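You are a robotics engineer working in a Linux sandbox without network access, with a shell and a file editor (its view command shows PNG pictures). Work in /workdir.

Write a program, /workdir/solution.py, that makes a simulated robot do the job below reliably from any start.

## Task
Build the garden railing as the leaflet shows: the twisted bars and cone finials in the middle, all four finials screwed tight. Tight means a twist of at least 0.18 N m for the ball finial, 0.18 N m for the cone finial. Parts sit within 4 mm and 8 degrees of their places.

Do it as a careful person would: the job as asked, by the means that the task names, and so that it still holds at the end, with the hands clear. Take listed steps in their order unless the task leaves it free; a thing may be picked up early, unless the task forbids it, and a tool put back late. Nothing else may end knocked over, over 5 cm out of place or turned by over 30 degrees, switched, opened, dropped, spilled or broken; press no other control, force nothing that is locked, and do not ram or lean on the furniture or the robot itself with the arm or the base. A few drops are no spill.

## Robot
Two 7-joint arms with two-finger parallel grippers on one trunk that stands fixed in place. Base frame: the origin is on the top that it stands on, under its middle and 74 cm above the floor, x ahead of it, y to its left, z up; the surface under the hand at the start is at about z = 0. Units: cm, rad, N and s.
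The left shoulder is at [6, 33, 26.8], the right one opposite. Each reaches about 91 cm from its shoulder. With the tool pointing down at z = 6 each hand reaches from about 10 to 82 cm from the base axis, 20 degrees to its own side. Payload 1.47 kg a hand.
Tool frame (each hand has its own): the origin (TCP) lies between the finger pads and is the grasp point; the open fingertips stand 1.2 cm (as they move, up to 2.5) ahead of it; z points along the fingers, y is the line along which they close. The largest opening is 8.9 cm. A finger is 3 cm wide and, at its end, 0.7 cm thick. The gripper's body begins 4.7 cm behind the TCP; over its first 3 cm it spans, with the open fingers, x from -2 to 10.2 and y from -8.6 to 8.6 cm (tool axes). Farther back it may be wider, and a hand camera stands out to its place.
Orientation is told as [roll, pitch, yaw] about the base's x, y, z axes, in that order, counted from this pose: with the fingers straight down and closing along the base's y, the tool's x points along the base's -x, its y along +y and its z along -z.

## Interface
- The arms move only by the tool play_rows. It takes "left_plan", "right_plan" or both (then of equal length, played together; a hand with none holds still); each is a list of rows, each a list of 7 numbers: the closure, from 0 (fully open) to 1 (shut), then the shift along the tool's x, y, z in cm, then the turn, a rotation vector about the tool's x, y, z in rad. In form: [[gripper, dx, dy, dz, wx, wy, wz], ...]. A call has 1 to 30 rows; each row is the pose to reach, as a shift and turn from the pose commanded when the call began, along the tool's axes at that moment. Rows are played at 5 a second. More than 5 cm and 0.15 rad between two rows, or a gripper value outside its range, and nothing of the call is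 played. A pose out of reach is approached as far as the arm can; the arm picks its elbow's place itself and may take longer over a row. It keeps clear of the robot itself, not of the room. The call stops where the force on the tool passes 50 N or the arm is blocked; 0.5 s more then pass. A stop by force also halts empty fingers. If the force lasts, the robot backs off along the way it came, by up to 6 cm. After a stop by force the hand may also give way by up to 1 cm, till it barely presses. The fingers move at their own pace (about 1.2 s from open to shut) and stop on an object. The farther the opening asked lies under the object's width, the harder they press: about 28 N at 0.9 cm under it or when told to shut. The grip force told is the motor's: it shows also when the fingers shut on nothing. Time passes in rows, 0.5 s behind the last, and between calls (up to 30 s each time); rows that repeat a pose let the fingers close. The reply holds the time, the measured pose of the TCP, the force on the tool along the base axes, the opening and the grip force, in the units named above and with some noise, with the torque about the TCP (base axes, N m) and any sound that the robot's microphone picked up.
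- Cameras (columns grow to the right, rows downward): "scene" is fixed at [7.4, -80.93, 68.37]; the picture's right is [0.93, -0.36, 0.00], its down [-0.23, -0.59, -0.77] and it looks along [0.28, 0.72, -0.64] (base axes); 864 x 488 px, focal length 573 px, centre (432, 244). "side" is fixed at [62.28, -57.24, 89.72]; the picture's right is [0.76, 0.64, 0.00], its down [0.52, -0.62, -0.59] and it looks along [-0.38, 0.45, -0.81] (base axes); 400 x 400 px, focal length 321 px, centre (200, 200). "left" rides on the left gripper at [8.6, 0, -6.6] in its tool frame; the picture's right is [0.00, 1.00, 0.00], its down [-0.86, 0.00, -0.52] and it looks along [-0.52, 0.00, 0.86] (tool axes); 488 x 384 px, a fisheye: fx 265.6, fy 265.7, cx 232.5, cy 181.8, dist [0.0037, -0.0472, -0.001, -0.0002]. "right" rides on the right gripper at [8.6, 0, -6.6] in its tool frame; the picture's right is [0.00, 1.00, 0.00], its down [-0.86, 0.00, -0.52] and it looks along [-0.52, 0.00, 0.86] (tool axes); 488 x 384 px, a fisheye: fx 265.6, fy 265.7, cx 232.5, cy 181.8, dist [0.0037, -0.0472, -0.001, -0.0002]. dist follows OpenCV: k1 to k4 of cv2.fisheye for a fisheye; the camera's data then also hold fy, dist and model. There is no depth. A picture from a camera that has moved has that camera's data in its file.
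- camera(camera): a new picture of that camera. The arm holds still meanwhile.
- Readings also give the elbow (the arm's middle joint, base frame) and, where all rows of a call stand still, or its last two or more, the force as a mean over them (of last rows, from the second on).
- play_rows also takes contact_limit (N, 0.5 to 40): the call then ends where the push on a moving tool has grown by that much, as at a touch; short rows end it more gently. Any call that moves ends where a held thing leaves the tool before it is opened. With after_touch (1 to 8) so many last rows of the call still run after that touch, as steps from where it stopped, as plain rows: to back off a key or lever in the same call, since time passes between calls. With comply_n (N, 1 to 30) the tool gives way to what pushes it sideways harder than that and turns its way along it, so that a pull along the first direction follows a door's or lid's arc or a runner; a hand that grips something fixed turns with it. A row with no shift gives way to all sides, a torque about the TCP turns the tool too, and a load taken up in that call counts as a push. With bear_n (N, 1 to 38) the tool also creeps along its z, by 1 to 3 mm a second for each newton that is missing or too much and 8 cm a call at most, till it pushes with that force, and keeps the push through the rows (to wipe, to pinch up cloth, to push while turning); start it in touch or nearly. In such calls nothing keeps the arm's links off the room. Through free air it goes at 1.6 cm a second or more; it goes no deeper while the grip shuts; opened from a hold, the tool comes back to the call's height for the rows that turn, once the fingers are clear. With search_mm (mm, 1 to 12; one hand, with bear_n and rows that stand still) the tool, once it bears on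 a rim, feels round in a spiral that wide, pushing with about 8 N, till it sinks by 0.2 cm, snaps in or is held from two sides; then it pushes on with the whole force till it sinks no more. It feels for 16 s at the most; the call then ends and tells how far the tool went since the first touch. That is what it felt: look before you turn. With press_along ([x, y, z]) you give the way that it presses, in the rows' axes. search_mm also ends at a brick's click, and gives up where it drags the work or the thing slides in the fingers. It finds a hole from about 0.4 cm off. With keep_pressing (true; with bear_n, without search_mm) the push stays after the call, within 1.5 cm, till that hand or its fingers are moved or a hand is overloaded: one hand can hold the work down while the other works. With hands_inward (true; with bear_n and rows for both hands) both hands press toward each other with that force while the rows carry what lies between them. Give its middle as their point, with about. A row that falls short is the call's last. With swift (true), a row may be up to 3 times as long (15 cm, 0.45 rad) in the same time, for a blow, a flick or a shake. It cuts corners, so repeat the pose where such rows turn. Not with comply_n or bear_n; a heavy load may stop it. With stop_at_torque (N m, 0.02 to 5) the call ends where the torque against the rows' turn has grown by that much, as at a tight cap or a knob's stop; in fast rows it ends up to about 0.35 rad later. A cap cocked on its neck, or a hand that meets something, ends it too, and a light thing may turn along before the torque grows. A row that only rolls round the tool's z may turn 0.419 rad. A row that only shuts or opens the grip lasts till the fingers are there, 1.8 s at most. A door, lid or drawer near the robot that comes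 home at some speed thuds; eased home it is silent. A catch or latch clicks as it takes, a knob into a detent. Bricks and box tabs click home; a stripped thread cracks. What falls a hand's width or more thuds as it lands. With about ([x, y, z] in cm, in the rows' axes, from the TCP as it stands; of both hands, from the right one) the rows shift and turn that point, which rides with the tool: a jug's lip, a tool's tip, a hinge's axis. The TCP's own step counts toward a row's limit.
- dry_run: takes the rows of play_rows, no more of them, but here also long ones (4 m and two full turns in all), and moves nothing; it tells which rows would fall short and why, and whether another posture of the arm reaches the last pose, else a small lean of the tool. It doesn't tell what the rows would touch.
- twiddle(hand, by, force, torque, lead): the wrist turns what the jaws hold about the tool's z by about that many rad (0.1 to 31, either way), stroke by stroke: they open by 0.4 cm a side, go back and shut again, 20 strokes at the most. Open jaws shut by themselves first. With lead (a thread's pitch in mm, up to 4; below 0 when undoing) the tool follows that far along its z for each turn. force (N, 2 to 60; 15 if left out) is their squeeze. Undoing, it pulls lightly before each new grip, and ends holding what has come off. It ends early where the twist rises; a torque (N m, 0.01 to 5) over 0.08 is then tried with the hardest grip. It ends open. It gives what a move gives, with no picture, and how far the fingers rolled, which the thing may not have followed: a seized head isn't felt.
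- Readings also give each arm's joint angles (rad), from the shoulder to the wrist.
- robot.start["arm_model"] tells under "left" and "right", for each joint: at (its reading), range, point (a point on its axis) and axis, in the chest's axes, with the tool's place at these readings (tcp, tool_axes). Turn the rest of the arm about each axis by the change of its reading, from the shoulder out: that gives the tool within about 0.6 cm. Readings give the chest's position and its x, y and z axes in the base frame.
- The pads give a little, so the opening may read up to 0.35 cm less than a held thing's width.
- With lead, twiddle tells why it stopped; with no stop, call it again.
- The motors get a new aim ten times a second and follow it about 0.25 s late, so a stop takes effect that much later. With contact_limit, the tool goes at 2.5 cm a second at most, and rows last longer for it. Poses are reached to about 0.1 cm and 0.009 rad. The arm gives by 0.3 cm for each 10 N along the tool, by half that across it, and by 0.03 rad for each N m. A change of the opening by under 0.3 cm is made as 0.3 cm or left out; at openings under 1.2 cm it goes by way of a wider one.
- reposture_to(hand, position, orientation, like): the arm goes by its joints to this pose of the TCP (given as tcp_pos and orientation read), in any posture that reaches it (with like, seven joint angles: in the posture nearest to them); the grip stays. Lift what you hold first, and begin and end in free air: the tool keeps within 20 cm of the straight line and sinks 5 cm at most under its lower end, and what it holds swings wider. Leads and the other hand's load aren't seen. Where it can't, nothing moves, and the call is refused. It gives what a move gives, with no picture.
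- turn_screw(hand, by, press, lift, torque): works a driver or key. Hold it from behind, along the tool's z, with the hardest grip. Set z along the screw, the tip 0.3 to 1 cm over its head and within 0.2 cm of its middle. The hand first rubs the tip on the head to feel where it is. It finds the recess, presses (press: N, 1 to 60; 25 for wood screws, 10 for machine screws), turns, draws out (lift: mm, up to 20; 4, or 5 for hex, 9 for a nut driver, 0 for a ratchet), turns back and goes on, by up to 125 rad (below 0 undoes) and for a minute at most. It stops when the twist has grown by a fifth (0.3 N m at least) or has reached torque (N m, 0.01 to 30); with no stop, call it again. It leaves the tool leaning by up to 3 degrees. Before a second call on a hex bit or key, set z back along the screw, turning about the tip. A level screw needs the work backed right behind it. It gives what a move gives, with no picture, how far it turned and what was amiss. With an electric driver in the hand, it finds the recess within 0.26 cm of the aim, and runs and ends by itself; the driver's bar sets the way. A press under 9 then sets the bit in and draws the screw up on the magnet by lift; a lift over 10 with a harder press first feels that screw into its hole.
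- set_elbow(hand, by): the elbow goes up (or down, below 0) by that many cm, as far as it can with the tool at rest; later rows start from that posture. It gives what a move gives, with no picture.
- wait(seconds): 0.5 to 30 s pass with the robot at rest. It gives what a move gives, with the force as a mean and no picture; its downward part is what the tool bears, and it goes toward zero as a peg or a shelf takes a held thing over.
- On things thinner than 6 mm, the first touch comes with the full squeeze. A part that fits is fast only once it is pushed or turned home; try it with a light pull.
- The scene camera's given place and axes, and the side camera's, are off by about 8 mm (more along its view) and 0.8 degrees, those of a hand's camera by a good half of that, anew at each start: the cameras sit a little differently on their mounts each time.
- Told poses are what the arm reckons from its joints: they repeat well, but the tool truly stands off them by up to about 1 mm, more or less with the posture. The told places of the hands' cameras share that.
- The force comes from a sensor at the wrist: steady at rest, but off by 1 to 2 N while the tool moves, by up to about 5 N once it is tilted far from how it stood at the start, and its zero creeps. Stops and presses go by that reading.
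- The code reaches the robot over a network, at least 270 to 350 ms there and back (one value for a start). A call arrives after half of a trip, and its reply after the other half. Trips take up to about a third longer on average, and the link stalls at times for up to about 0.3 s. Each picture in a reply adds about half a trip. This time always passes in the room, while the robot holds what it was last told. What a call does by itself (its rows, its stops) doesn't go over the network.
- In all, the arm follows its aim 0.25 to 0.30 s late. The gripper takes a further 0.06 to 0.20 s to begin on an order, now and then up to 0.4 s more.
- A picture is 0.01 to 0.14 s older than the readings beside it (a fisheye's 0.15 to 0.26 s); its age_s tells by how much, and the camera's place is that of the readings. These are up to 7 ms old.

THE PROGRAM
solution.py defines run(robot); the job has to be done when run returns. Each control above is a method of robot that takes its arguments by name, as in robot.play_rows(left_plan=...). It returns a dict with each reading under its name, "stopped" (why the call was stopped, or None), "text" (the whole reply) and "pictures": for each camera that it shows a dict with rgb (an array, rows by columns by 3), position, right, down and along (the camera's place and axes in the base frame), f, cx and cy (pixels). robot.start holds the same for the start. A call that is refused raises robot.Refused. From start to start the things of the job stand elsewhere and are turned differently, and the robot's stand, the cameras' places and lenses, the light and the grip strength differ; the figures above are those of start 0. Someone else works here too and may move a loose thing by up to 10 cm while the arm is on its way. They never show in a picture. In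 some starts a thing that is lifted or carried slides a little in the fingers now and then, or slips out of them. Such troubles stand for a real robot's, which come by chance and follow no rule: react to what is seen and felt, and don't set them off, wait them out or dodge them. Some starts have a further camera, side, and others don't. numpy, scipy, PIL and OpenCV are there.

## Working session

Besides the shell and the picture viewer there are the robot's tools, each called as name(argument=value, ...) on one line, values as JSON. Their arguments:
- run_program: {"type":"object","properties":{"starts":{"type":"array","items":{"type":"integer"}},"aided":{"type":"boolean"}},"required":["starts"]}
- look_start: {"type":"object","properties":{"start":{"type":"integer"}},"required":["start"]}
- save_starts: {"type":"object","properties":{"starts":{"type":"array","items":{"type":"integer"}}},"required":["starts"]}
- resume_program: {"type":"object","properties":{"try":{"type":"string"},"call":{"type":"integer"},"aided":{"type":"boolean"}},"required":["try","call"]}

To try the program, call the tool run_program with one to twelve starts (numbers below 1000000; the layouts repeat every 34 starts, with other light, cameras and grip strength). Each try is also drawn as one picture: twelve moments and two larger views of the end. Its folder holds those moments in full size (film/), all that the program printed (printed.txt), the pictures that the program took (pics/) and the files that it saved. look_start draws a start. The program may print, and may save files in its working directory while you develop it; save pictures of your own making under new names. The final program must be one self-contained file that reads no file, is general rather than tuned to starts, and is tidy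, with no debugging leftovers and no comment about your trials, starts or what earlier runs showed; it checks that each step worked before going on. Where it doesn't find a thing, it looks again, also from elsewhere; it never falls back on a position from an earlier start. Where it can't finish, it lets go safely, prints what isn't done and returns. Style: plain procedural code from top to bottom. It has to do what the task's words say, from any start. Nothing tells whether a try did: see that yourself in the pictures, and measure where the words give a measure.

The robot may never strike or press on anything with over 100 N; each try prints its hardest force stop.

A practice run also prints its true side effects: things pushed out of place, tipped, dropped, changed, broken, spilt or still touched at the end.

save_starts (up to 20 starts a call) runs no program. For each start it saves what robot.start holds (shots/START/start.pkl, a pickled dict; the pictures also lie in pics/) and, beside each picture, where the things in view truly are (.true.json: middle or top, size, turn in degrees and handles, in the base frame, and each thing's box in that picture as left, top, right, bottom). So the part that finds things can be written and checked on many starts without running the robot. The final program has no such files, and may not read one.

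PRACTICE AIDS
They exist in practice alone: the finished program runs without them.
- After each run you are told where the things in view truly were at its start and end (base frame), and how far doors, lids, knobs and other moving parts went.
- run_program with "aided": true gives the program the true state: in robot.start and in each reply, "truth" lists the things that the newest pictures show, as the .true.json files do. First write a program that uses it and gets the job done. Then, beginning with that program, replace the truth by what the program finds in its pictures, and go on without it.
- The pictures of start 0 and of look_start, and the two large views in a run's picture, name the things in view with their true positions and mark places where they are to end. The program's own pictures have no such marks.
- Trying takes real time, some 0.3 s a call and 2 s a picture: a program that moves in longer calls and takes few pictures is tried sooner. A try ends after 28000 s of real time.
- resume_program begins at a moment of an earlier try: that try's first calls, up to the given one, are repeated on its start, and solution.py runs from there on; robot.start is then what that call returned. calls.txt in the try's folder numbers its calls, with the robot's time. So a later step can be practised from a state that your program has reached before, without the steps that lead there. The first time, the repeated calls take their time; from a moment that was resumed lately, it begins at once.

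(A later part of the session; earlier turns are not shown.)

```bash
cd /workdir; ls; ls dev tmp | head -100; wc -l dev/*.py solution.py; cat dev/build.sh
```

```text
data
dev
pics
runs
shots
solution.py
start0
tmp
dev:
base0.py
base1.py
build.sh
e1.py
e2.py
e3.py
e4.py
e5.py
e6.py
e7.py
exp_common.py
hooks.py
p1_shapes.py
p2_motion.py
p3_vision.py
p4_find.py
p5_steps.py
parts.txt
vis0.py

tmp:
a.png
b.png
c1.py
calls.py
crop.py
diag.py
env.py
f1.py
f2.py
ikemu.py
kin.py
lg.sh
lint.py
log.sh
m_foot.py
m_parts.py
mk_truth.py
mont.py
o1.txt
o2.txt
p1.txt
p2.txt
pics.py
plan_all.py
plan_test.py
reach.py
rep.py
show.py
t1.py
t10.py
t11.py
t12.py
t13.py
t14.py
t15.py
t16.py
t17.py
t2.py
t3.py
t4.py
t5.py
t6.py
t7.py
t8.py
t9.py
    26 dev/base0.py
    45 dev/base1.py
    43 dev/e1.py
    49 dev/e2.py
    41 dev/e3.py
    19 dev/e4.py
    49 dev/e5.py
    40 dev/e6.py
    40 dev/e7.py
    36 dev/exp_common.py
    40 dev/hooks.py
   220 dev/p1_shapes.py
   399 dev/p2_motion.py
   202 dev/p3_vision.py
   503 dev/p4_find.py
   655 dev/p5_steps.py
   106 dev/vis0.py
  2019 solution.py
  4532 total
#!/bin/bash
cd /workdir/dev; cat p1_shapes.py p2_motion.py p3_vision.py hooks.py p4_find.py p5_steps.py "$@" > ../solution.py
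```

```bash
cd /workdir; cat dev/p1_shapes.py; cat dev/hooks.py
```

```text
"""Builds the garden railing of the leaflet with two arms and their hand cameras.

Order of work: twisted bars, plain bars, straight rail, knuckles, scrolled rail, cone finials, ball finials.
Every part is located by fitting its outline to pictures, measured again in the fingers, and checked in its place.
Lengths are in cm, angles in rad. A pose is a 4 x 4 matrix in the base frame.
"""
from itertools import product

import cv2
import numpy as np
from scipy.spatial.transform import Rotation

HANDS = ("left", "right")
S = {}  # what the program knows: robot, readings, commanded poses, camera mounts and the things on the table


class Stuck(Exception):
    """A step cannot be done."""


class Astray(Exception):
    """A thing is not where it was thought to be, or a move did not go as planned."""


# ---------------------------------------------------------------- poses

UP = np.array([0.0, 0.0, 1.0])
DOWNWARD = np.diag([-1.0, 1.0, -1.0])


def turn(vector):
    return cv2.Rodrigues(np.asarray(vector, float))[0]


def turn_vector(matrix):
    return Rotation.from_matrix(matrix).as_rotvec()


def pose(place=(0, 0, 0), axes=None):
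    result = np.eye(4)
    result[:3, 3] = place
    if axes is not None:
        result[:3, :3] = axes
    return result


def flat_pose(x, y, z, yaw):
    return pose((x, y, z), turn((0, 0, yaw)))


def tool_pose(place, yaw, pitch=0.0, roll=0.0):
    return pose(place, turn((0, 0, yaw)) @ turn((0, pitch, 0)) @ turn((roll, 0, 0)) @ DOWNWARD)


def inverse(frame):
    return np.linalg.inv(frame)


def apply(frame, points):
    return np.asarray(points, float) @ frame[:3, :3].T + frame[:3, 3]


def shifted(frame, by):
    return pose(frame[:3, 3] + by, frame[:3, :3])


def raised(frame, by):
    return shifted(frame, UP * by)


def nudged(frame, six):
    """The frame, shifted along and turned about its own axes."""
    return frame @ pose(six[:3], turn(six[3:6]))


def between(first, second, share):
    step = turn_vector(first[:3, :3].T @ second[:3, :3])
    return pose(first[:3, 3] * (1 - share) + second[:3, 3] * share, first[:3, :3] @ turn(step * share))


def apart(first, second):
    """Distance and angle between two poses."""
    return norm(first[:3, 3] - second[:3, 3]), norm(turn_vector(first[:3, :3].T @ second[:3, :3]))


def norm(vector):
    return float(np.linalg.norm(vector))


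def wrap(angle, period=2 * np.pi):
    return (angle + period / 2) % period - period / 2


def heading(vector):
    return float(np.arctan2(vector[1], vector[0]))


def lean(frame):
    return float(np.arccos(np.clip(frame[2, 2], -1, 1)))


# ---------------------------------------------------------------- shapes of the parts

SOCKET_X = (-12.0, -4.0, 4.0, 12.0)
SOCKET_TOP, SOCKET_FLOOR = 4.6, 1.2
BAR_BODY, BAR_LENGTH, PIN_RADIUS = 13.5, 19.0, 0.4
RAIL_THICK, KNUCKLE_HIGH = 0.8, 3.0
BLOCK_X, BLOCK_TOP, BLOCK_FLOOR = (-7.5, -2.5, 2.5, 7.5), 4.0, 0.8
LEAFLET_SIDE = [(-9.5, 0.1), (9.1, 26.5), (9.3, 26.3)]
SCROLL = [(13.9, 0), (14.7, 0.2), (15.3, 0.75), (15.6, 1.6), (15.45, 2.4), (14.95, 2.95), (14.3, 3.17), (13.7, 2.95),
          (13.3, 2.45), (13.2, 2)]
# Edge colours weigh the rise of R, G and B from a part to the wood round it; the fourth number weighs any change.
IRON, COPPER, BRASS = (1, 0.3, -0.3, 0), (-0.7, 1.2, 0.8, 0), (0, -0.25, 1.6, 0)
STEEL, MIRROR, HOLE = (0, 0, 0, 1), (0, 0, 0, 0), (0.6, 0.7, 0.7, 0)
BARS, RAILS, FINIALS = ("twisted", "plain"), ("straight", "scrolled"), ("cone", "ball")
PROFILES = {  # (radius, height) from the foot up
    "knuckle": [(0.91, 0), (1.12, 0.5), (1.28, 1), (1.35, 1.5), (1.28, 2), (1.12, 2.5), (0.91, 3)],
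    "ball": [(1.15, 0), (1.15, 0.3), (0.72, 0.92), (0.7, 1.2), (0.88, 1.5), (1.13, 1.8), (1.31, 2.2), (1.35, 2.55),
             (1.28, 3), (1.11, 3.3), (0.86, 3.6), (0.52, 3.8), (0.1, 3.9)],
    "cone": [(1.15, 0), (1.15, 0.3), (0.72, 0.9), (0.71, 1.2), (0.92, 1.5), (1.18, 1.8), (1.29, 2.1), (1.27, 2.4),
             (1.08, 3), (0.9, 3.5), (0.13, 5.5)],
}


def rectangle(half_x, half_y, x=0.0, y=0.0):
    return [(x - half_x, y - half_y), (x + half_x, y - half_y), (x + half_x, y + half_y), (x - half_x, y + half_y)]


def circle(radius, count=24, x=0.0, y=0.0):
    return [(x + radius * np.cos(a), y + radius * np.sin(a)) for a in np.arange(count) * 2 * np.pi / count]


def level(polygon, z):
    return np.array([[x, y, z] for x, y in polygon], float)


def prism(polygon, low, high):
    return np.vstack([level(polygon, low), level(polygon, high)])


def lathed(profile):
    return [np.vstack([level(circle(a[0]), a[1]), level(circle(b[0]), b[1])]) for a, b in zip(profile, profile[1:])]


def shape(solids, holes=(), colours=None, rim_colour=HOLE):
    """Convex solids with their edge colours, and holes as (rim, lower rim or None)."""
    pieces = [*solids, *[rim for hole in holes for rim in hole if rim is not None]]
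    ends = np.cumsum([0] + [len(piece) for piece in pieces])
    index = iter(np.arange(a, b) for a, b in zip(ends, ends[1:]))
    colours = list(colours or [IRON] * len(solids)) + [rim_colour] * (len(pieces) - len(solids))
    return {"points": np.vstack(pieces), "solids": [next(index) for _ in solids],
            "holes": [[None if rim is None else next(index) for rim in hole] for hole in holes],
            "colours": np.repeat(np.float32(colours), np.diff(ends), axis=0)}


def joined(parts):
    """One shape from (shape, pose) pairs, without their holes."""
    return shape([apply(frame, model["points"][index]) for model, frame in parts for index in model["solids"]], (),
                 [model["colours"][index[0]] for model, _ in parts for index in model["solids"]])


def make_shapes():
    feet = [prism([(x - 1.48, -5), (x, -6.77), (x + 1.48, -5), (x + 1.48, 5), (x, 6.77), (x - 1.48, 5)], 0, 0.9)
            for x in (-14.04, 14.04)]
    sockets = [prism(rectangle(1.3, 1.3, x), 2.6, SOCKET_TOP) for x in SOCKET_X]
    rail_holes = [(level(circle(0.48, 16, x), RAIL_THICK), level(circle(0.48, 16, x), 0)) for x in SOCKET_X]
    scrolls = [prism(SCROLL, -1.2, 1.2)[:, [0, 2, 1]] * (side, 1, 1) for side in (1, -1)]
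    square = rectangle(0.6, 0.6)
    rings = [level(rectangle(0.53, 0.53), 4.2 + k / 2) @ turn((0, 0, k * np.pi / 8)).T for k in range(17)]
    twist = [prism(square, 0, 4.2), prism(square, 12.2, BAR_BODY), *[np.vstack(pair) for pair in zip(rings, rings[1:])]]
    pin = [prism(circle(PIN_RADIUS, 16), BAR_BODY, BAR_LENGTH - 1), prism(circle(PIN_RADIUS, 20), BAR_LENGTH - 1, BAR_LENGTH)]
    shapes = {
        "foot": shape([prism(rectangle(16, 1.6), 0.9, 2.6), *feet, *sockets],
                      [(level(rectangle(0.68, 0.68, x), SOCKET_TOP), None) for x in SOCKET_X]),
        "plain": shape([prism(square, 0, BAR_BODY), *pin], (), [IRON, MIRROR, STEEL]),
        "twisted": shape([*twist, *pin], (), [IRON] * len(twist) + [MIRROR, STEEL]),
        "straight": shape([prism(rectangle(13.8, 1.2), 0, RAIL_THICK)], rail_holes),
        "scrolled": shape([prism(rectangle(13.9, 1.2), 0, RAIL_THICK), *scrolls], rail_holes),
        "pin": shape(pin, [(level(circle(PIN_RADIUS, 20), BAR_LENGTH), None)], [MIRROR, STEEL], STEEL),
        "block": shape([prism(rectangle(10.5, 3.75), 0, BLOCK_TOP)], (), [STEEL]),
        "leaflet": shape([np.array([(x, y, z) for x in (-21, 21) for y, z in LEAFLET_SIDE])], (), [STEEL]),
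    }
    for kind, profile in PROFILES.items():
        holes = [(level(circle(0.46), KNUCKLE_HIGH), None)] if kind == "knuckle" else []
        shapes[kind] = shape(lathed(profile), holes, [COPPER if kind == "knuckle" else BRASS] * (len(profile) - 1))
    return shapes


SHAPES = make_shapes()
COUNTS = {"twisted": 2, "plain": 2, "straight": 1, "scrolled": 1, "knuckle": 4, "cone": 2, "ball": 2}
MIDDLES = {"foot": 0, "block": 0, "leaflet": 0, "twisted": 8, "plain": 8, "straight": 0.4, "scrolled": 0.4, "knuckle": 1.5, "ball": 2, "cone": 2.1}
BOXES = {  # what the hands keep clear of: (middle, half sizes, rounding, and any roll) in the thing's own frame
    "foot": [((0, 0, 2.3), (16, 1.6, 2.3), 0), ((-14, 0, 0.5), (1.5, 6.8, 0.5), 0), ((14, 0, 0.5), (1.5, 6.8, 0.5), 0)],
    **{kind: [((0, 0, 6.7), (0.1, 0.1, 6.1), 0.65), ((0, 0, 16), (0, 0, 2.65), 0.45)] for kind in BARS},
    "straight": [((0, 0, 0.4), (13.8, 1.2, 0.4), 0)],
    "scrolled": [((0, 0, 0.4), (14, 1.2, 0.4), 0), *[((x, 0, 1.6), (1.2, 1.2, 1.6), 0) for x in (-14.4, 14.4)]],
    "knuckle": [((0, 0, 1.5), (0, 0, 0.4), 1.35)],
    "ball": [((0, 0, 1.7), (0, 0, 0.9), 1.35)],
    "cone": [((0, 0, 1.6), (0, 0, 0.8), 1.3), ((0, 0, 4), (0, 0, 0.9), 0.7)],
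    "block": [((0, 0, 2), (10.5, 3.75, 2), 0)],
    "rest": [((0, 0, 0.6), (8.6, 8.2, 0.6), 0)],
    "leaflet": [((0, 1.4, 12.2), (21.4, 16.2, 2), 0.15, 0.958), ((0, 5, 8), (21, 4.5, 8), 0.7)],
}


def tip_ahead(gap):
    """How far the fingertips stand ahead of the TCP at this opening."""
    return 5.5 * np.sqrt(1 - (gap / 11 - 0.16) ** 2) - 3.0


def finger_solids(gap):
    tip, inner = tip_ahead(gap), gap / 2
    finger = [prism(rectangle(1.5, 0.35, 0, inner + 0.35), tip - 1.6, tip),
              prism(rectangle(1.5, 0.7, 0, inner + 0.7), tip - 4.5, tip - 1.6),
              np.vstack([level(rectangle(1.5, 1.0, 0, inner + 1.3), tip - 4.3),
                         level(rectangle(1.5, 2.0, 0, inner + 2.2), tip - 7.3)])]
    return [piece * (1, side, 1) for piece in finger for side in (1, -1)]


PALM = np.vstack([level(rectangle(2, 4.2), -4.7), level(rectangle(2.3, 5.2), -8), level(rectangle(3.7, 4.5), -13)])


# DEV-BEGIN
import pickle, time
DEV = {"log": [], "pics": [], "t0": time.time(), "label": ""}
np.set_printoptions(precision=3, suppress=True, linewidth=200)
def debug(*a):
    with open("log.txt", "a") as f: print(f"[{S['reply']['clock']:.0f} p{len(DEV['pics'])}]", *a, file=f)
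class Spy:
    def __init__(s, r): s.r = r; s.Refused = r.Refused; s.start = r.start
    def __getattr__(s, n):
        def f(**k):
            try: rep = getattr(s.r, n)(**k)
            except s.Refused as e:
                DEV["log"].append({"call": n, "args": k, "refused": str(e)}); raise
            DEV["log"].append({a: b for a, b in rep.items() if a != "pictures"} | {"call": n, "args": k})
            if "truth" in rep: DEV["truth"] = rep["truth"]
            return rep
        return f
_look = look
def look(hand):
    v = _look(hand)
    DEV["pics"].append({k: x for k, x in v.items() if k not in ("image", "free", "rgb", "tints")} | {"joints": {h: joints_now(h) for h in HANDS}, "mount": S["mount"][hand].copy(), "label": DEV["label"], "call": len(DEV["log"]), "truth": DEV.get("truth")})
    return v
def debug_move(hand, r, short):
    if short or (r["stopped"] and "force on the tool changed" not in r["stopped"]) or "sound" in r["text"] or "heard" in r["text"]: say("MOVE", hand)
def say(tag,h):
    r=S['reply']; debug(tag,r[h+'_tcp_pos'],r[h+'_orientation'],'F',r[h+'_contact_force'],'gap',r[h+'_finger_gap'],*[l[:150] for l in r['text'].split('\n') if not l.startswith(('clock','left_','right_','chest')) and 'force on the tool changed' not in l and 'allow a turn' not in l])
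def tr(name, near):
    T=[t for t in DEV.get('truth') or [] if name in t['name']]
    if T:
        t=min(T,key=lambda t:norm(np.array(t['centre'])-near)); debug('   TRUE',t['name'],t['centre'],t['foot_top_z'],t['yaw'],t['tilt'])
def dev_count():
    DEV["n"] = DEV.get("n", 0) + 1
    if DEV["n"] > 3: raise Stuck("dev limit")
def label(t): DEV["label"] = t
def dev_save():
    pickle.dump({"log": DEV["log"], "pics": DEV["pics"], "start": {k: v for k, v in S["robot"].start.items() if k != "pictures"}, "S": {k: v for k, v in S.items() if k not in ("robot", "views")}}, open("data.pkl", "wb"))
    print("real time", round(time.time() - DEV["t0"]), "cpu", round(time.process_time()), "MB", __import__("resource").getrusage(0).ru_maxrss // 1024)
# DEV-END
```

```bash
cd /workdir; cat dev/p2_motion.py
```

```text
# ---------------------------------------------------------------- arms: kinematics and clearance

OPEN = 8.88
SLIP = 3.3  # how far a bar may have slid down in the fingers
PARKED = np.array([0, -0.6, 0, 1.6, 0, 1.2, 0])
STANCES = [(0, 0), (0.5, 0), (-0.5, 0), (1.1, 0), (-1.1, 0), (0, 2.7), (0, -2.7), (0, 1.9), (0, -1.9)]  # see postures
LENS = pose((8.6, 0, -6.6), np.array([[0, 1, 0], [-0.8559, 0, -0.5172], [-0.5172, 0, 0.8559]]).T)


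def load_arms(start):
    for hand in HANDS:
        model = start["arm_model"][hand]
        axes = np.array(model["axis"], float)
        axes /= np.linalg.norm(axes, axis=1)[:, None]
        left, _, right = np.linalg.svd(np.array(model["tool_axes"], float).T)
        S["arm"][hand] = {"axes": axes, "cross": np.array([np.cross(np.eye(3), axis) for axis in axes]),
                          "points": np.array(model["point"], float), "at": np.array(model["at"], float),
                          "range": np.array(model["range"], float), "tool": pose(model["tcp"], left @ right),
                          "chest": np.array(start["chest position"], float)}


def shoulder(hand):
    return S["arm"][hand]["points"][0] + S["arm"][hand]["chest"]


def chain(hand, joints):
    """For each row of joint angles: a point on every joint axis, the axes, and the tool's pose."""
    arm = S["arm"][hand]
    axes, place = np.tile(np.eye(3), (len(joints), 1, 1)), np.tile(arm["chest"], (len(joints), 1))
    points, directions = [], []
    for k in range(7):
        point, cross, angle = arm["points"][k], arm["cross"][k], (joints[:, k] - arm["at"][k])[:, None, None]
        points.append(axes @ point + place)
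        directions.append(axes @ arm["axes"][k])
        axes = axes @ (np.eye(3) + np.sin(angle) * cross + (1 - np.cos(angle)) * (cross @ cross))
        place = points[-1] - axes @ point
    tools = np.tile(np.eye(4), (len(joints), 1, 1))
    tools[:, :3, :3], tools[:, :3, 3] = axes, place
    return np.stack(points, 1), np.stack(directions, 1), tools @ arm["tool"]


def solve(hand, joints, goals, rounds, weights=np.ones(7)):
    """Damped least squares from the given angles; returns the angles and whether they reach the goals."""
    joints = joints.copy()
    for _ in range(rounds + 1):
        points, axes, tools = chain(hand, joints)
        miss = np.hstack([(goals[:, :3, 3] - tools[:, :3, 3]) / 30,
                          turn_vector(goals[:, :3, :3] @ tools[:, :3, :3].transpose(0, 2, 1))])
        jacobian = np.concatenate([np.cross(axes, tools[:, None, :3, 3] - points) / 30, axes], 2)
        weighted = jacobian * weights[:, None]
        square = jacobian.transpose(0, 2, 1) @ weighted + 2e-4 * np.eye(6)
        step = (weighted @ np.linalg.solve(square, miss[:, :, None]))[:, :, 0]
        joints += step * np.minimum(1, 0.5 / np.maximum(abs(step).max(1), 1e-9))[:, None]
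    return joints, np.linalg.norm(miss, axis=1) < 0.004


def slack(hand, joints):
    """How far each posture is from a joint's end or from a stretched elbow."""
    ends = S["arm"][hand]["range"]
    return np.minimum(np.minimum(joints - ends[:, 0], ends[:, 1] - joints).min(-1), joints[..., 3] - 0.42)


def postures(hand, goals, swivel, flip):
    """Elbow-up postures for the goals, with the upper arm's roll held at the swivel, or else the forearm's at the flip."""
    arm = S["arm"][hand]
    joints = np.tile([0, -0.2, swivel, 2.4 if flip else 1.9, flip, -0.8 if flip else 1.4, 0], (len(goals), 1))
    wrist, now = goals[:, :3, 3] - 20 * goals[:, :3, 2] - shoulder(hand), chain(hand, joints)[2][:, :3, 3] - shoulder(hand)
    joints[:, 0] = wrap(np.arctan2(wrist[:, 1], wrist[:, 0]) - np.arctan2(now[:, 1], now[:, 0])) * arm["axes"][0, 2]
    _, axes, tools = chain(hand, joints)
    twist = tools[:, :3, :3].transpose(0, 2, 1) @ goals[:, :3, :3]
    joints[:, 6] = (np.arctan2(twist[:, 1, 0] - twist[:, 0, 1], twist[:, 0, 0] + twist[:, 1, 1])
                    * (axes[:, 6] * tools[:, :3, 2]).sum(1))
    joints, good = solve(hand, joints, goals, 16, np.array([1, 1, flip != 0, 1, flip == 0, 1, 1.0]))
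    joints[:, ::2] = wrap(joints[:, ::2])
    return joints, good


def follow(hand, joints, starts, goals, steps):
    """The postures that the arm passes on straight tool moves, and whether it gets through."""
    passed, good = [], np.ones(len(joints), bool)
    spin = turn_vector(starts[:, :3, :3].transpose(0, 2, 1) @ goals[:, :3, :3])
    for share in np.arange(1, steps + 1) / steps:
        now = starts * (1 - share) + goals * share
        now[:, :3, :3] = starts[:, :3, :3] @ Rotation.from_rotvec(spin * share).as_matrix()
        before = joints
        joints, reached = solve(hand, joints, now, 3)
        good &= reached & (abs(joints - before).max(1) < 0.7) & (slack(hand, joints) > 0.06)
        passed.append(joints)
    return np.stack(passed, 1), good


def hand_spheres(gap):
    """Spheres (x, y, z, radius) that cover the gripper, in the tool frame."""
    tip, inner = tip_ahead(gap), gap / 2
    spheres = [(x, side * (inner + out), tip - back, radius) for side in (1, -1)
               for out, back, radius, xs in ((0.35, 0.35, 0.36, (-1.2, -0.4, 0.4, 1.2)), (0.35, 1.1, 0.4, (-1.15, 0, 1.15)),
                                             (0.7, 2.2, 0.8, (-0.85, 0.85)), (0.7, 3.5, 0.9, (-0.8, 0.8)),
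                                             (1.4, 5.0, 1.4, (-0.6, 0.6)), (2.8, 6.6, 1.9, (0,)))
               for x in xs]
    spheres += [(0, y, -6.7, 2.1) for y in (-3, -1, 1, 3)] + [(0, y, -10, 3.2) for y in (-3.2, 0, 3.2)]
    spheres += [(0, 0, z, 4.6) for z in (-13.5, -18, -22, -26)] + [(0, y, -15, 1.6) for y in (-5.2, 5.2)]
    spheres += [(-3.9, y, z, 1.7) for y in (-0.9, 0.9) for z in (-8.7, -11)]
    spheres += [(8.8, 0, -7.1, 2.3), (6.6, 0, -9.4, 1.4), (4.6, 0, -10.9, 1.4)]
    return np.array(spheres, float)


def load_spheres(kind, held):
    """Spheres that cover a part held at this pose in the tool frame."""
    if kind in PROFILES:
        own = np.array([(0, 0, z, r) for r, z in PROFILES[kind] if r - 0.3 < z < PROFILES[kind][-1][1] - r + 0.3])
    elif kind in BARS:
        own = np.array([(0, 0, z, 0.7) for z in np.linspace(0.7 - SLIP, 18.3, 16)])
    else:
        own = [(x, y, 0.4, 0.45) for x in np.linspace(-13.4, 13.4, 21) for y in (-0.8, 0.8)]
        own = np.array(own + [(x, 0, 1.7, 1.7) for x in (-14, 14) if kind == "scrolled"])
    return np.column_stack([apply(held, own[:, :3]), own[:, 3]])


def link_spheres(points, axes):
    """Spheres along forearm and wrist (the first seven) and upper arm, for the output of chain."""
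    base, elbow, wrist = points[:, 1], points[:, 3], points[:, 5]
    centres = [wrist, wrist + 5 * axes[:, 5], wrist - 5 * axes[:, 5]]
    centres += [wrist + (elbow - wrist) * share for share in (0.2, 0.4, 0.6, 0.8)]
    centres += [elbow + 4 * axes[:, 3], elbow - 4 * axes[:, 3], elbow * 0.7 + base * 0.3, elbow * 0.4 + base * 0.6]
    return np.stack(centres, 1), np.array([5.5, 5, 5, 6.5, 6.5, 7, 7.5, 7, 7, 7.5, 7.5])


def other(hand):
    return HANDS[1 - HANDS.index(hand)]


def column(hand):
    """The arm's base, with the distance that the robot keeps from it."""
    base = shoulder(hand)
    return [(pose(base * (1, 1, 0.2)), (0, 0, 5.3), 7.7), (pose(base * (1, 1, 0.7)), (0, 0, 9), 7.0),
            (pose(base * (1, 1, 0) + (-7, 0, 3.5)), (2, 1, 1), 1.5)]


def fixtures(skip=()):
    """Rounded boxes (frame, half sizes, rounding) for the things on the table, the walls and the robot's post."""
    boxes = [(pose((0, 0, 4)), (0, 0, 4), 5.5), (pose((-3, 0, 10)), (6, 2, 0.5), 2), (pose((-6, 0, 45)), (4, 0, 35), 3)]
    for thing in S["things"]:
        if not any(thing is left_out for left_out in skip) and thing["pose"] is not None:
            boxes += [(thing["pose"] @ pose(middle, turn((sum(roll), 0, 0))), half, rounding)
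                      for middle, half, rounding, *roll in BOXES[thing["kind"]]]
    return boxes + S["room"]


def obstacles(hand, skip=(), alone=False):
    """The fixtures and the other arm, as it stands or, for a hand that works alone, as it is parked."""
    points, axes, tools = chain(other(hand), (PARKED if alone else joints_now(other(hand)))[None])
    centres, radii = link_spheres(points, axes)
    margin = 6.7 if alone or S["parked"][other(hand)] else 1
    arm = [(pose(centre), (0, 0, 0), radius + margin) for centre, radius in zip([*centres[0], shoulder(other(hand))], [*radii, 7])]
    arm += [(frame, half, rounding + 1.5) for frame, half, rounding in column(other(hand))]
    return fixtures(skip) + arm + [(tools[0] @ pose((2.5, 0, -12)), (5, 5, 12), 4.5)]


def box_distance(boxes, centres):
    """Distance of each point from the nearest box."""
    nearest = np.full(centres.shape[:-1], np.inf, np.float32)
    centres = centres.astype(np.float32)
    for frame, half, rounding in boxes:
        out = abs((centres - np.float32(frame[:3, 3])) @ np.float32(frame[:3, :3])) - np.float32(half)
        inside = np.minimum(np.maximum(np.maximum(out[..., 0], out[..., 1]), out[..., 2]), 0)
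        np.maximum(out, 0, out=out)
        np.minimum(nearest, np.sqrt(np.einsum("...k,...k", out, out)) + inside - rounding, out=nearest)
    return nearest


def clearance(hand, joints, spheres, boxes, floor=0.0):
    """For each posture, the least room of the arm with these tool spheres; floor lowers the table for the fingers."""
    points, axes, tools = chain(hand, joints)
    links, link_radii = link_spheres(points, axes)
    centres = np.concatenate([spheres[:, :3] @ tools[:, :3, :3].transpose(0, 2, 1) + tools[:, None, :3, 3], links], 1)
    radii = np.concatenate([spheres[:, 3] + np.clip(-spheres[:, 2] - 3, 0, 10) * 0.06, link_radii + 0.8])
    lowered = floor * np.concatenate([spheres[:, 2] > -2.2, np.zeros(len(link_radii))])
    room = np.minimum(box_distance(boxes, centres), centres[..., 2] + lowered) - radii
    own = box_distance(column(hand), centres[:, :-6]) - radii[:-6]
    upper = (np.linalg.norm(centres[:, :len(spheres) + 3, None] - links[:, None, -4:], axis=3).min(2)
             - radii[:len(spheres) + 3] - 5)
    return np.minimum(room.min(1), np.minimum(own.min(1), upper.min(1)))


def failures(hand, option):
    """How often this hand has failed at the last pose of the option."""
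    gaps = [apart(tool, option["path"][-1]) for failed_hand, tool in S["failed"] if failed_hand == hand]
    return sum(distance < 2 and angle < 0.3 for distance, angle in gaps)


def blame(option):
    S["failed"].append((option["hand"], option["path"][-1]))


def choose(hand, options, gap, skip=(), alone=False, floor=1.5, stances=STANCES):
    """Ranks options {"path": tool poses, "cost": number} by whether the arm can follow them, and by their room."""
    spheres, boxes, ranked = hand_spheres(gap), obstacles(hand, skip, alone), {}
    options = [dict(option, cost=option["cost"] + 4 * failures(hand, option)) for option in options]
    for swivel, flip in stances:
        todo = [k for k in range(len(options)) if k not in ranked or ranked[k]["room"] < 1.0]
        if not todo:
            break
        paths = np.array([options[k]["path"] for k in todo])
        joints, good = postures(hand, paths[:, 0], swivel, flip)
        good &= slack(hand, joints) > 0.1
        todo, paths, passed = np.array(todo)[good], paths[good], joints[good][:, None]
        if not len(todo):
            continue
        good = np.ones(len(todo), bool)
        for leg in range(paths.shape[1] - 1):
            distance, angle = np.max([apart(path[leg], path[leg + 1]) for path in paths], 0)
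            steps = int(np.clip(max(distance / 2.5, angle / 0.25), 1, 8))
            more, through = follow(hand, passed[:, -1], paths[:, leg], paths[:, leg + 1], steps)
            passed, good = np.concatenate([passed, more], 1), good & through
        for k, row in zip(todo[good], passed[good]):
            room, ease = clearance(hand, row, spheres, boxes, floor).min(), slack(hand, row).min()
            score = 2 * min(room, 1.0) + 0.3 * min(room, 3.0) + 2 * min(ease, 0.4) - 20 * (room <= 0)
            score -= 0.3 * abs(swivel) + 2 * abs(flip) + options[k]["cost"]
            if k not in ranked or score > ranked[k]["score"]:
                ranked[k] = dict(options[k], hand=hand, joints=row[0], room=room, score=score, flip=flip)
    return sorted(ranked.values(), key=lambda option: -option["score"])


# ---------------------------------------------------------------- arms: moves

def keep(reply):
    S["reply"] = reply
    return reply


def reading(hand, name):
    return np.array(S["reply"][f"{hand}_{name}"], float)


def joints_now(hand):
    return reading(hand, "joint angles")


def gap_now(hand):
    return float(reading(hand, "finger_gap"))


def tool_now(hand):
    roll, pitch, yaw = reading(hand, "orientation")
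    return tool_pose(reading(hand, "tcp_pos"), yaw, pitch, roll)


def pause(seconds=0.5):
    return keep(S["robot"].wait(seconds=seconds))


def play(hand, poses, gap=None, **how):
    """Plays one row per pose. Returns why the call was stopped, or None."""
    if gap is not None:
        S["closure"][hand] = float(np.clip(1 - gap / OPEN, 0, 1))
    reply = keep(S["robot"].play_rows(**{f"{hand}_plan": rows_for(hand, poses)}, **how))
    distance, angle = apart(tool_now(hand), poses[-1])
    short = "bear_n" not in how and (distance > 0.6 or angle > 0.05)
    S["aim"][hand] = tool_now(hand) if reply["stopped"] or short or "bear_n" in how else poses[-1]
    debug_move(hand, reply, short)
    return reply["stopped"] or ("fell short" if short else None)


def slide(hand, goal, gap=None, step=2.5, **how):
    """A straight tool move. Returns why it was stopped, or None."""
    start = S["aim"][hand]
    distance, angle = apart(start, goal)
    count = int(np.ceil(max(distance / step, angle / 0.12, 1e-6)))
    poses = [between(start, goal, (k + 1) / count) for k in range(count)]
    for first in range(0, count, 24):
        stopped = play(hand, poses[first:first + 24], gap, **how)
        if stopped:
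            return stopped
    return None


def set_gap(hand, gap):
    play(hand, [S["aim"][hand]], gap)
    return gap_now(hand)


def hoists(hand, posture, tool, heights, spheres, boxes):
    """For each height a (tool pose, posture) that a straight and clear move up from this one leads to, or None."""
    inward = (shoulder(hand) - tool[:3, 3]) * (1, 1, 0)
    far, tops = norm(inward), []
    for height in heights:
        rise = max(height - tool[2, 3], 0)
        pull = np.clip(far - np.sqrt(max(60 ** 2 - max(height - 2, 0) ** 2, 400)) - 6, 0, rise) if far > 30 else -min(30 - far, rise)
        tops += [shifted(raised(tool, rise), inward / far * pull * share) for share in ((0, 0.5, 1) if far > 26 else (1, 0.5, 0))]
    tops = np.array(tops)
    passed, good = follow(hand, np.tile(posture, (len(tops), 1)), np.tile(tool, (len(tops), 1, 1)), tops, 8)
    good |= np.linalg.norm(tops[:, :3, 3] - tool[:3, 3], axis=1) < 0.01
    room = clearance(hand, np.vstack([posture, *passed]), spheres, boxes)
    good &= room[1:].reshape(len(tops), -1).min(1) > min(room[0] - 0.2, 1.0)
    return [next(((tops[n], passed[n, -1]) for n in range(k, k + 3) if good[n]), None) for k in range(0, len(tops), 3)]


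def swing_room(hand, postures, spheres, boxes):
    """The least room on joint moves through the postures; less of it is asked for close to a cramped first or last one."""
    passed = np.vstack([np.linspace(a, b, int(4 + 9 * abs(b - a).max())) for a, b in zip(postures, postures[1:])])
    room = clearance(hand, passed, spheres, boxes)
    excused = [0.8 - room[end] - 4 * abs(passed - passed[end]).max(1) for end in (0, -1)]
    return (room + np.maximum(np.maximum(*excused), 0)).min()


def route(hand, joints, goal, load, detour):
    """A clear way to a posture: up, across by the joints, down. Returns the top of the way up and the postures across, or None."""
    gap = max(gap_now(hand), OPEN * (1 - S["closure"][hand]))
    spheres = hand_spheres(gap) if load is None else np.vstack([hand_spheres(gap), load])
    boxes, start = obstacles(hand), S["aim"][hand]
    heights = [h for h in range(8, 60, 4) if h > min(start[2, 3], goal[2, 3]) - 4]
    ends = zip(hoists(hand, joints_now(hand), start, heights, spheres, boxes), hoists(hand, joints, goal, heights, spheres, boxes))
    ways = [(up[0], [up[1], down[1]]) for up, down in ends if up and down]
    detours = []
    for top, (first, last) in [ways[k] for k in S["dice"].integers(len(ways), size=60)] if ways else ():
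        via = (first + last) / 2 + S["dice"].normal(size=7) * (0.4, 0.4, 0.2, 0.4, 0.2, 0.4, 1.2)
        detours += [(top, [first, via, last])] * bool(slack(hand, via) > 0.1)
    best, least = None, 0.3
    for way in detours if detour else ways + detours:
        if least > (2.5 if detour or len(way[1]) == 2 else 1.0):
            break
        room = swing_room(hand, way[1], spheres, boxes)
        if room > least + 0.3:
            best, least = way, room
    return best


def swing(hand, joints):
    """Moves by the joints, in pieces so short that the robot takes the direct way. Returns whether it got there."""
    start = joints_now(hand)
    points, _, tools = chain(hand, np.linspace(start, joints, 9))
    places = tools[:, :3, 3]
    bulge = places - np.linspace(places[0], places[-1], 9)
    if np.linalg.norm(bulge, axis=1).max() > 14 or bulge[:, 2].min() < -3.5:
        return swing(hand, (start + joints) / 2) and swing(hand, joints)
    angles = Rotation.from_matrix(tools[-1, :3, :3] @ DOWNWARD).as_euler("xyz")
    try:
        reply = keep(S["robot"].reposture_to(hand=hand, position=places[-1].tolist(), orientation=angles.tolist(), like=joints.tolist()))
    except S["robot"].Refused:
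        debug("refused", start.round(1), joints.round(1))
        return False
    S["aim"][hand] = tool_now(hand) if reply["stopped"] else tools[-1]
    debug_move(hand, reply, False)
    return not reply["stopped"] and np.linalg.norm(chain(hand, joints_now(hand)[None])[0][0] - points[-1], axis=1).max() < 7


def travel(hand, option, load=None):
    """Takes the hand to the first pose of a ranked option. Returns whether it got there."""
    goal = option["path"][0]
    for attempt in range(3):
        way = route(hand, option["joints"], goal, load, attempt > 0)
        if way is None or load is not None and gap_now(hand) < 0.4:
            debug("no route")
            return False
        top, postures = way
        if len(postures) > 2: debug("detour", attempt)
        S["parked"][hand] = False
        if apart(top, S["aim"][hand])[0] > 0.3 and slide(hand, top, step=4):
            continue
        if all(swing(hand, posture) for posture in postures[1:]):
            return apart(S["aim"][hand], goal)[0] < 0.15 or not slide(hand, goal, step=4)
    return False


def rows_for(hand, poses):
    steps = [inverse(S["aim"][hand]) @ goal for goal in poses]
    return [[S["closure"][hand], *map(float, step[:3, 3]), *map(float, turn_vector(step[:3, :3]))] for step in steps]


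def in_reach(hand, poses):
    return not len(poses) or "every row is in reach" in S["robot"].dry_run(**{f"{hand}_plan": rows_for(hand, poses)})["text"]


def go(ranked, load=None, least=0.0, tries=6):
    """Travels to the best option that has room and a clear way, and returns it; None if there is none."""
    for option in [option for option in ranked if option["room"] > least][:tries]:
        arrived = travel(option["hand"], option, load)
        if load is not None and gap_now(option["hand"]) < 0.4:
            raise Astray("the part has left the fingers")
        if arrived and in_reach(option["hand"], option["path"][1:]):
            return option
        blame(option)
        debug("option failed", option["path"][0][:3, 3], option["room"])
    return None


def park(hand):
    """Folds the arm high over its own base."""
    joints = np.r_[PARKED[:6], np.clip(joints_now(hand)[6], -2.6, 2.6)]
    if not S["parked"][hand]:
        S["parked"][hand] = travel(hand, {"path": chain(hand, joints[None])[2], "joints": joints})
        debug("parked", hand, S["parked"][hand])


def employ(hand):
    park(other(hand))
    S["busy"] = hand
```

```bash
cd /workdir; cat dev/p3_vision.py
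```

```text
# ---------------------------------------------------------------- pictures and outline fits

def make_view(picture, hand=None):
    left, _, right = np.linalg.svd(np.array([picture["right"], picture["down"], picture["along"]], float).T)
    view = {key: picture[key] for key in ("f", "fy", "cx", "cy", "dist", "rgb") if key in picture}
    view.update(hand=hand, told=pose(picture["position"], left @ right))
    view["eye"] = view["told"]
    view["image"] = cv2.GaussianBlur(np.float32(picture["rgb"]), (0, 0), 0.6)
    view["free"] = np.ones(view["image"].shape[:2], np.uint8)
    if hand:
        view.update(tool=tool_now(hand), gap=gap_now(hand), joints={each: joints_now(each) for each in HANDS})
        remount(view)
    return view


def remount(view):
    """Applies the hand's camera correction and masks the gripper and the dark corners of the lens."""
    view["eye"] = nudged(view["told"], S["mount"][view["hand"]])
    rows, columns = np.indices(view["free"].shape)
    lit = np.hypot(columns - view["cx"], rows - view["cy"]) < 0.96 * view["f"]
    gripper = [(shape([*finger_solids(view["gap"]), PALM]), view["tool"])]
    view["free"] = np.uint8(lit & ~covered(view, gripper, 5 if S["mount"][view["hand"]].any() else 31))


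def look(hand):
    return make_view(S["robot"].camera(camera=hand)["pictures"][hand], hand)


def project(view, points):
    local = (points - view["eye"][:3, 3]) @ view["eye"][:3, :3]
    if "dist" in view:
        radius = np.maximum(np.hypot(local[..., 0], local[..., 1]), 1e-9)
        angle = np.arctan2(radius, local[..., 2])
        square, k = np.minimum(angle, 1.2) ** 2, view["dist"]
        scale = angle * (1 + square * (k[0] + square * (k[1] + square * (k[2] + square * k[3])))) / radius
    else:
        scale = 1 / np.maximum(local[..., 2], 1e-3)
    return np.stack([view["f"] * local[..., 0] * scale + view["cx"],
                     view.get("fy", view["f"]) * local[..., 1] * scale + view["cy"]], -1)


def rays(view, pixels):
    plane = (np.asarray(pixels, float) - (view["cx"], view["cy"])) / (view["f"], view.get("fy", view["f"]))
    radius = np.maximum(np.linalg.norm(plane, axis=-1), 1e-9)
    angle = np.arctan(radius)
    if "dist" in view:
        k = view["dist"]
        for _ in range(8):
            square = np.minimum(angle, 1.2) ** 2
            angle = radius / (1 + square * (k[0] + square * (k[1] + square * (k[2] + square * k[3]))))
    local = np.concatenate([plane * (np.sin(angle) / radius)[..., None], np.cos(angle)[..., None]], -1)
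    return local @ view["eye"][:3, :3].T


def sample(image, pixels):
    pixels = np.float32(np.clip(pixels, -1e4, 1e4))
    return cv2.remap(image, pixels[..., 0], pixels[..., 1], cv2.INTER_LINEAR, borderMode=cv2.BORDER_CONSTANT)


def hull(view, points, index):
    """The corners of a convex solid that make its outline, in order."""
    out = points[index] - view["eye"][:3, 3]
    ahead = out.mean(0) / norm(out.mean(0))
    if (out @ ahead).min() < 0.2 or ahead @ view["eye"][:3, 2] < 0.05:
        return None
    right = np.cross(view["eye"][:3, 1], ahead)
    flat = np.stack([out @ right, out @ np.cross(ahead, right)], 1) / (out @ ahead)[:, None]
    return index[cv2.convexHull(np.float32(flat * 1000), returnPoints=False).ravel()]


def silhouette(view, points, model, zoom=1, hulls=None):
    mask = np.zeros(np.array(view["free"].shape) * zoom, np.uint8)
    shares = np.linspace(0, 1, 7)[None, :-1, None]
    for corners in hulls or [hull(view, points, index) for index in model["solids"]]:
        if corners is not None:
            line = points[corners][:, None] * (1 - shares) + points[np.roll(corners, -1)][:, None] * shares
            polygon = np.clip((project(view, line.reshape(-1, 3)) + 0.5) * zoom - 0.5, -1e4, 1e4)
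            cv2.fillPoly(mask, [np.int32(np.round(polygon * 16))], 1, cv2.LINE_8, 4)
    return mask


def covered(view, parts, margin=5):
    """The picture's pixels on or next to the given (shape, pose) pairs."""
    mask = np.zeros_like(view["free"])
    for model, frame in parts:
        mask |= silhouette(view, apply(frame, model["points"]), model)
    return cv2.dilate(mask, np.ones((margin, margin), np.uint8)) > 0


def without(view, parts):
    return dict(view, free=np.uint8((view["free"] > 0) & ~covered(view, parts)))


def stations(view, points, loop, step):
    """Evenly spaced places round a loop of corners: (corner, next corner, share, pixel, outward normal)."""
    after = np.roll(loop, -1)
    lengths = np.clip(np.linalg.norm(project(view, points[loop]) - project(view, points[after]), axis=1), 1e-6, 600)
    ends = np.r_[0, np.cumsum(lengths)]
    marks = np.arange(step / 2, ends[-1], step)
    k = np.searchsorted(ends, marks) - 1
    first, second, share = loop[k], after[k], ((marks - ends[k]) / lengths[k])[:, None]
    places = points[first] + (points[second] - points[first]) * share
    pixels = project(view, places)
    tangent = project(view, places + (points[second] - points[first]) * 1e-3) - pixels
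    return first, second, share, pixels, tangent[:, ::-1] * (1, -1) / np.maximum(np.hypot(*tangent.T), 1e-12)[:, None]


def within(polygon, pixels, margin):
    return np.array([cv2.pointPolygonTest(polygon, tuple(map(float, pixel)), True) > margin for pixel in pixels], bool)


def outline(view, points, model, step=2.5):
    """Stations on the visible outline and hole rims, each with the colour that rises outward across its edge."""
    hulls = [hull(view, points, index) for index in model["solids"]]
    pieces = [stations(view, points, corners, step) for corners in hulls if corners is not None]
    if not sum(len(piece[0]) for piece in pieces):
        return None
    marks = [np.concatenate(column) for column in zip(*pieces)]
    outside = marks[3][:, None] + marks[4][:, None] * np.array([[1.2], [3.0]])
    seen = sample(silhouette(view, points, model, 2, hulls), outside * 2 + 0.5).max(1) == 0
    pieces = [(*marks, model["colours"][marks[0]] * seen[:, None])]
    for rim, lower in model["holes"]:
        mouth = np.float32(project(view, points[rim]))
        if cv2.contourArea(mouth, True) > -8:
            continue
        marks, sign = stations(view, points, rim[::-1], step * 0.6), 1
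        if lower is not None:
            sign = np.where(within(np.float32(project(view, points[lower])), marks[3], 0), -1, 1)[:, None]
            below = stations(view, points, lower[::-1], step * 0.6)
            pieces.append((*below, -model["colours"][below[0]] * within(mouth, below[3], 1)[:, None]))
        pieces.append((*marks, model["colours"][marks[0]] * sign))
    marks = [np.concatenate(column) for column in zip(*pieces)]
    seen = marks[5].any(1) & (sample(view["free"], marks[3][:, None] + marks[4][:, None] * np.array([[-2.0], [3.0]])).min(1) > 0)
    return [column[seen] for column in marks] if seen.any() else None


def edge_offsets(view, pixels, normal, colours, reach):
    """How far along each normal the picture's edge lies, and how clear it is (0 to 1)."""
    offsets = np.arange(-reach - 1, reach + 1.01, 0.5)
    profile = sample(view["image"], pixels[:, None] + normal[:, None] * offsets[:, None])
    rise, offsets = profile[:, 2:] - profile[:, :-2], offsets[1:-1]
    slope = np.einsum("nkc,nc->nk", rise, colours[:, :3]) + np.linalg.norm(rise, axis=2) * colours[:, 3:]
    peaks = (slope[:, 1:-1] >= slope[:, 2:]) & (slope[:, 1:-1] >= slope[:, :-2])
    score = slope[:, 1:-1] * np.exp(-0.5 * (offsets[1:-1] / reach) ** 2) * peaks
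    k, rows = score.argmax(1) + 1, np.arange(len(score))
    before, peak, after = slope[rows, k - 1], slope[rows, k], slope[rows, k + 1]
    fine = np.clip(0.5 * (before - after) / np.minimum(before - 2 * peak + after, -1e-6), -1, 1)
    return offsets[k] + 0.5 * fine, np.clip(peak / 10, 0, 1) * (score.max(1) > 2.5)


def fit(arrange, model, spread, reaches=(8, 5, 3, 2, 2)):
    """Finds the numbers x for which arrange(x), a list of (view, pose of the model), matches the pictures' edges.

    spread says how far each number may be from zero. Returns x and the share of the outline that lies on edges.
    """
    spread = np.array(spread, float)
    x, quality = np.zeros(len(spread)), 0.0
    for reach in reaches:
        found = []
        for k, (view, frame) in enumerate(arrange(x)):
            marks = outline(view, apply(frame, model["points"]), model)
            if marks:
                first, second, share, pixels, normal, colours = marks
                offset, weight = edge_offsets(view, pixels, normal, colours, reach)
                own = model["points"][first] * (1 - share) + model["points"][second] * share
                found.append((k, own, normal, (pixels * normal).sum(1) + offset, weight))
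        if sum(len(entry[1]) for entry in found) < 8:
            return x, 0.0

        def misses(numbers):
            scene = arrange(numbers)
            return np.concatenate([(project(scene[k][0], apply(scene[k][1], own)) * normal).sum(1) - edge
                                   for k, own, normal, edge, _ in found])

        clear, miss = np.concatenate([entry[4] for entry in found]), misses(x)
        jacobian = np.stack([(misses(x + unit * 1e-4) - miss) / 1e-4 for unit in np.eye(len(x))], 1)
        step = np.zeros(len(x))
        for width in (reach, reach / 2, reach / 3, reach / 4, reach / 4):
            weight = clear / (1 + ((miss + jacobian @ step) / width) ** 2) ** 2
            step = -np.linalg.solve(jacobian.T @ (jacobian * weight[:, None]) + np.diag(spread ** -2),
                                    jacobian.T @ (weight * miss) + x / spread ** 2)
        x += step
        quality = float(np.mean((abs(miss + jacobian @ step) < 0.9) & (clear > 0)))
    return x, quality


def fit_pose(views, model, guess, spread, reaches=(8, 5, 3, 2, 2), about=None):
    """Fits a thing that stands still; spread is along and round the axes of the pose about (its own, if left out)."""
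    about = guess if about is None else about
    own = inverse(about) @ guess
    x, quality = fit(lambda x: [(view, nudged(about, x) @ own) for view in views], model, np.maximum(spread, 1e-5), reaches)
    return nudged(about, x) @ own, quality


def facing(point, distance, yaw, pitch=0.0, roll=0.0, right=0.0, down=-0.1):
    """The tool pose from which the camera sees the point at this distance and at this place in its picture."""
    tool = tool_pose((0, 0, 0), yaw, pitch, roll)
    eye = tool @ LENS
    direction = eye[:3, :3] @ (np.tan(right), np.tan(down), 1)
    return shifted(tool, point - direction / norm(direction) * distance - eye[:3, 3])
```

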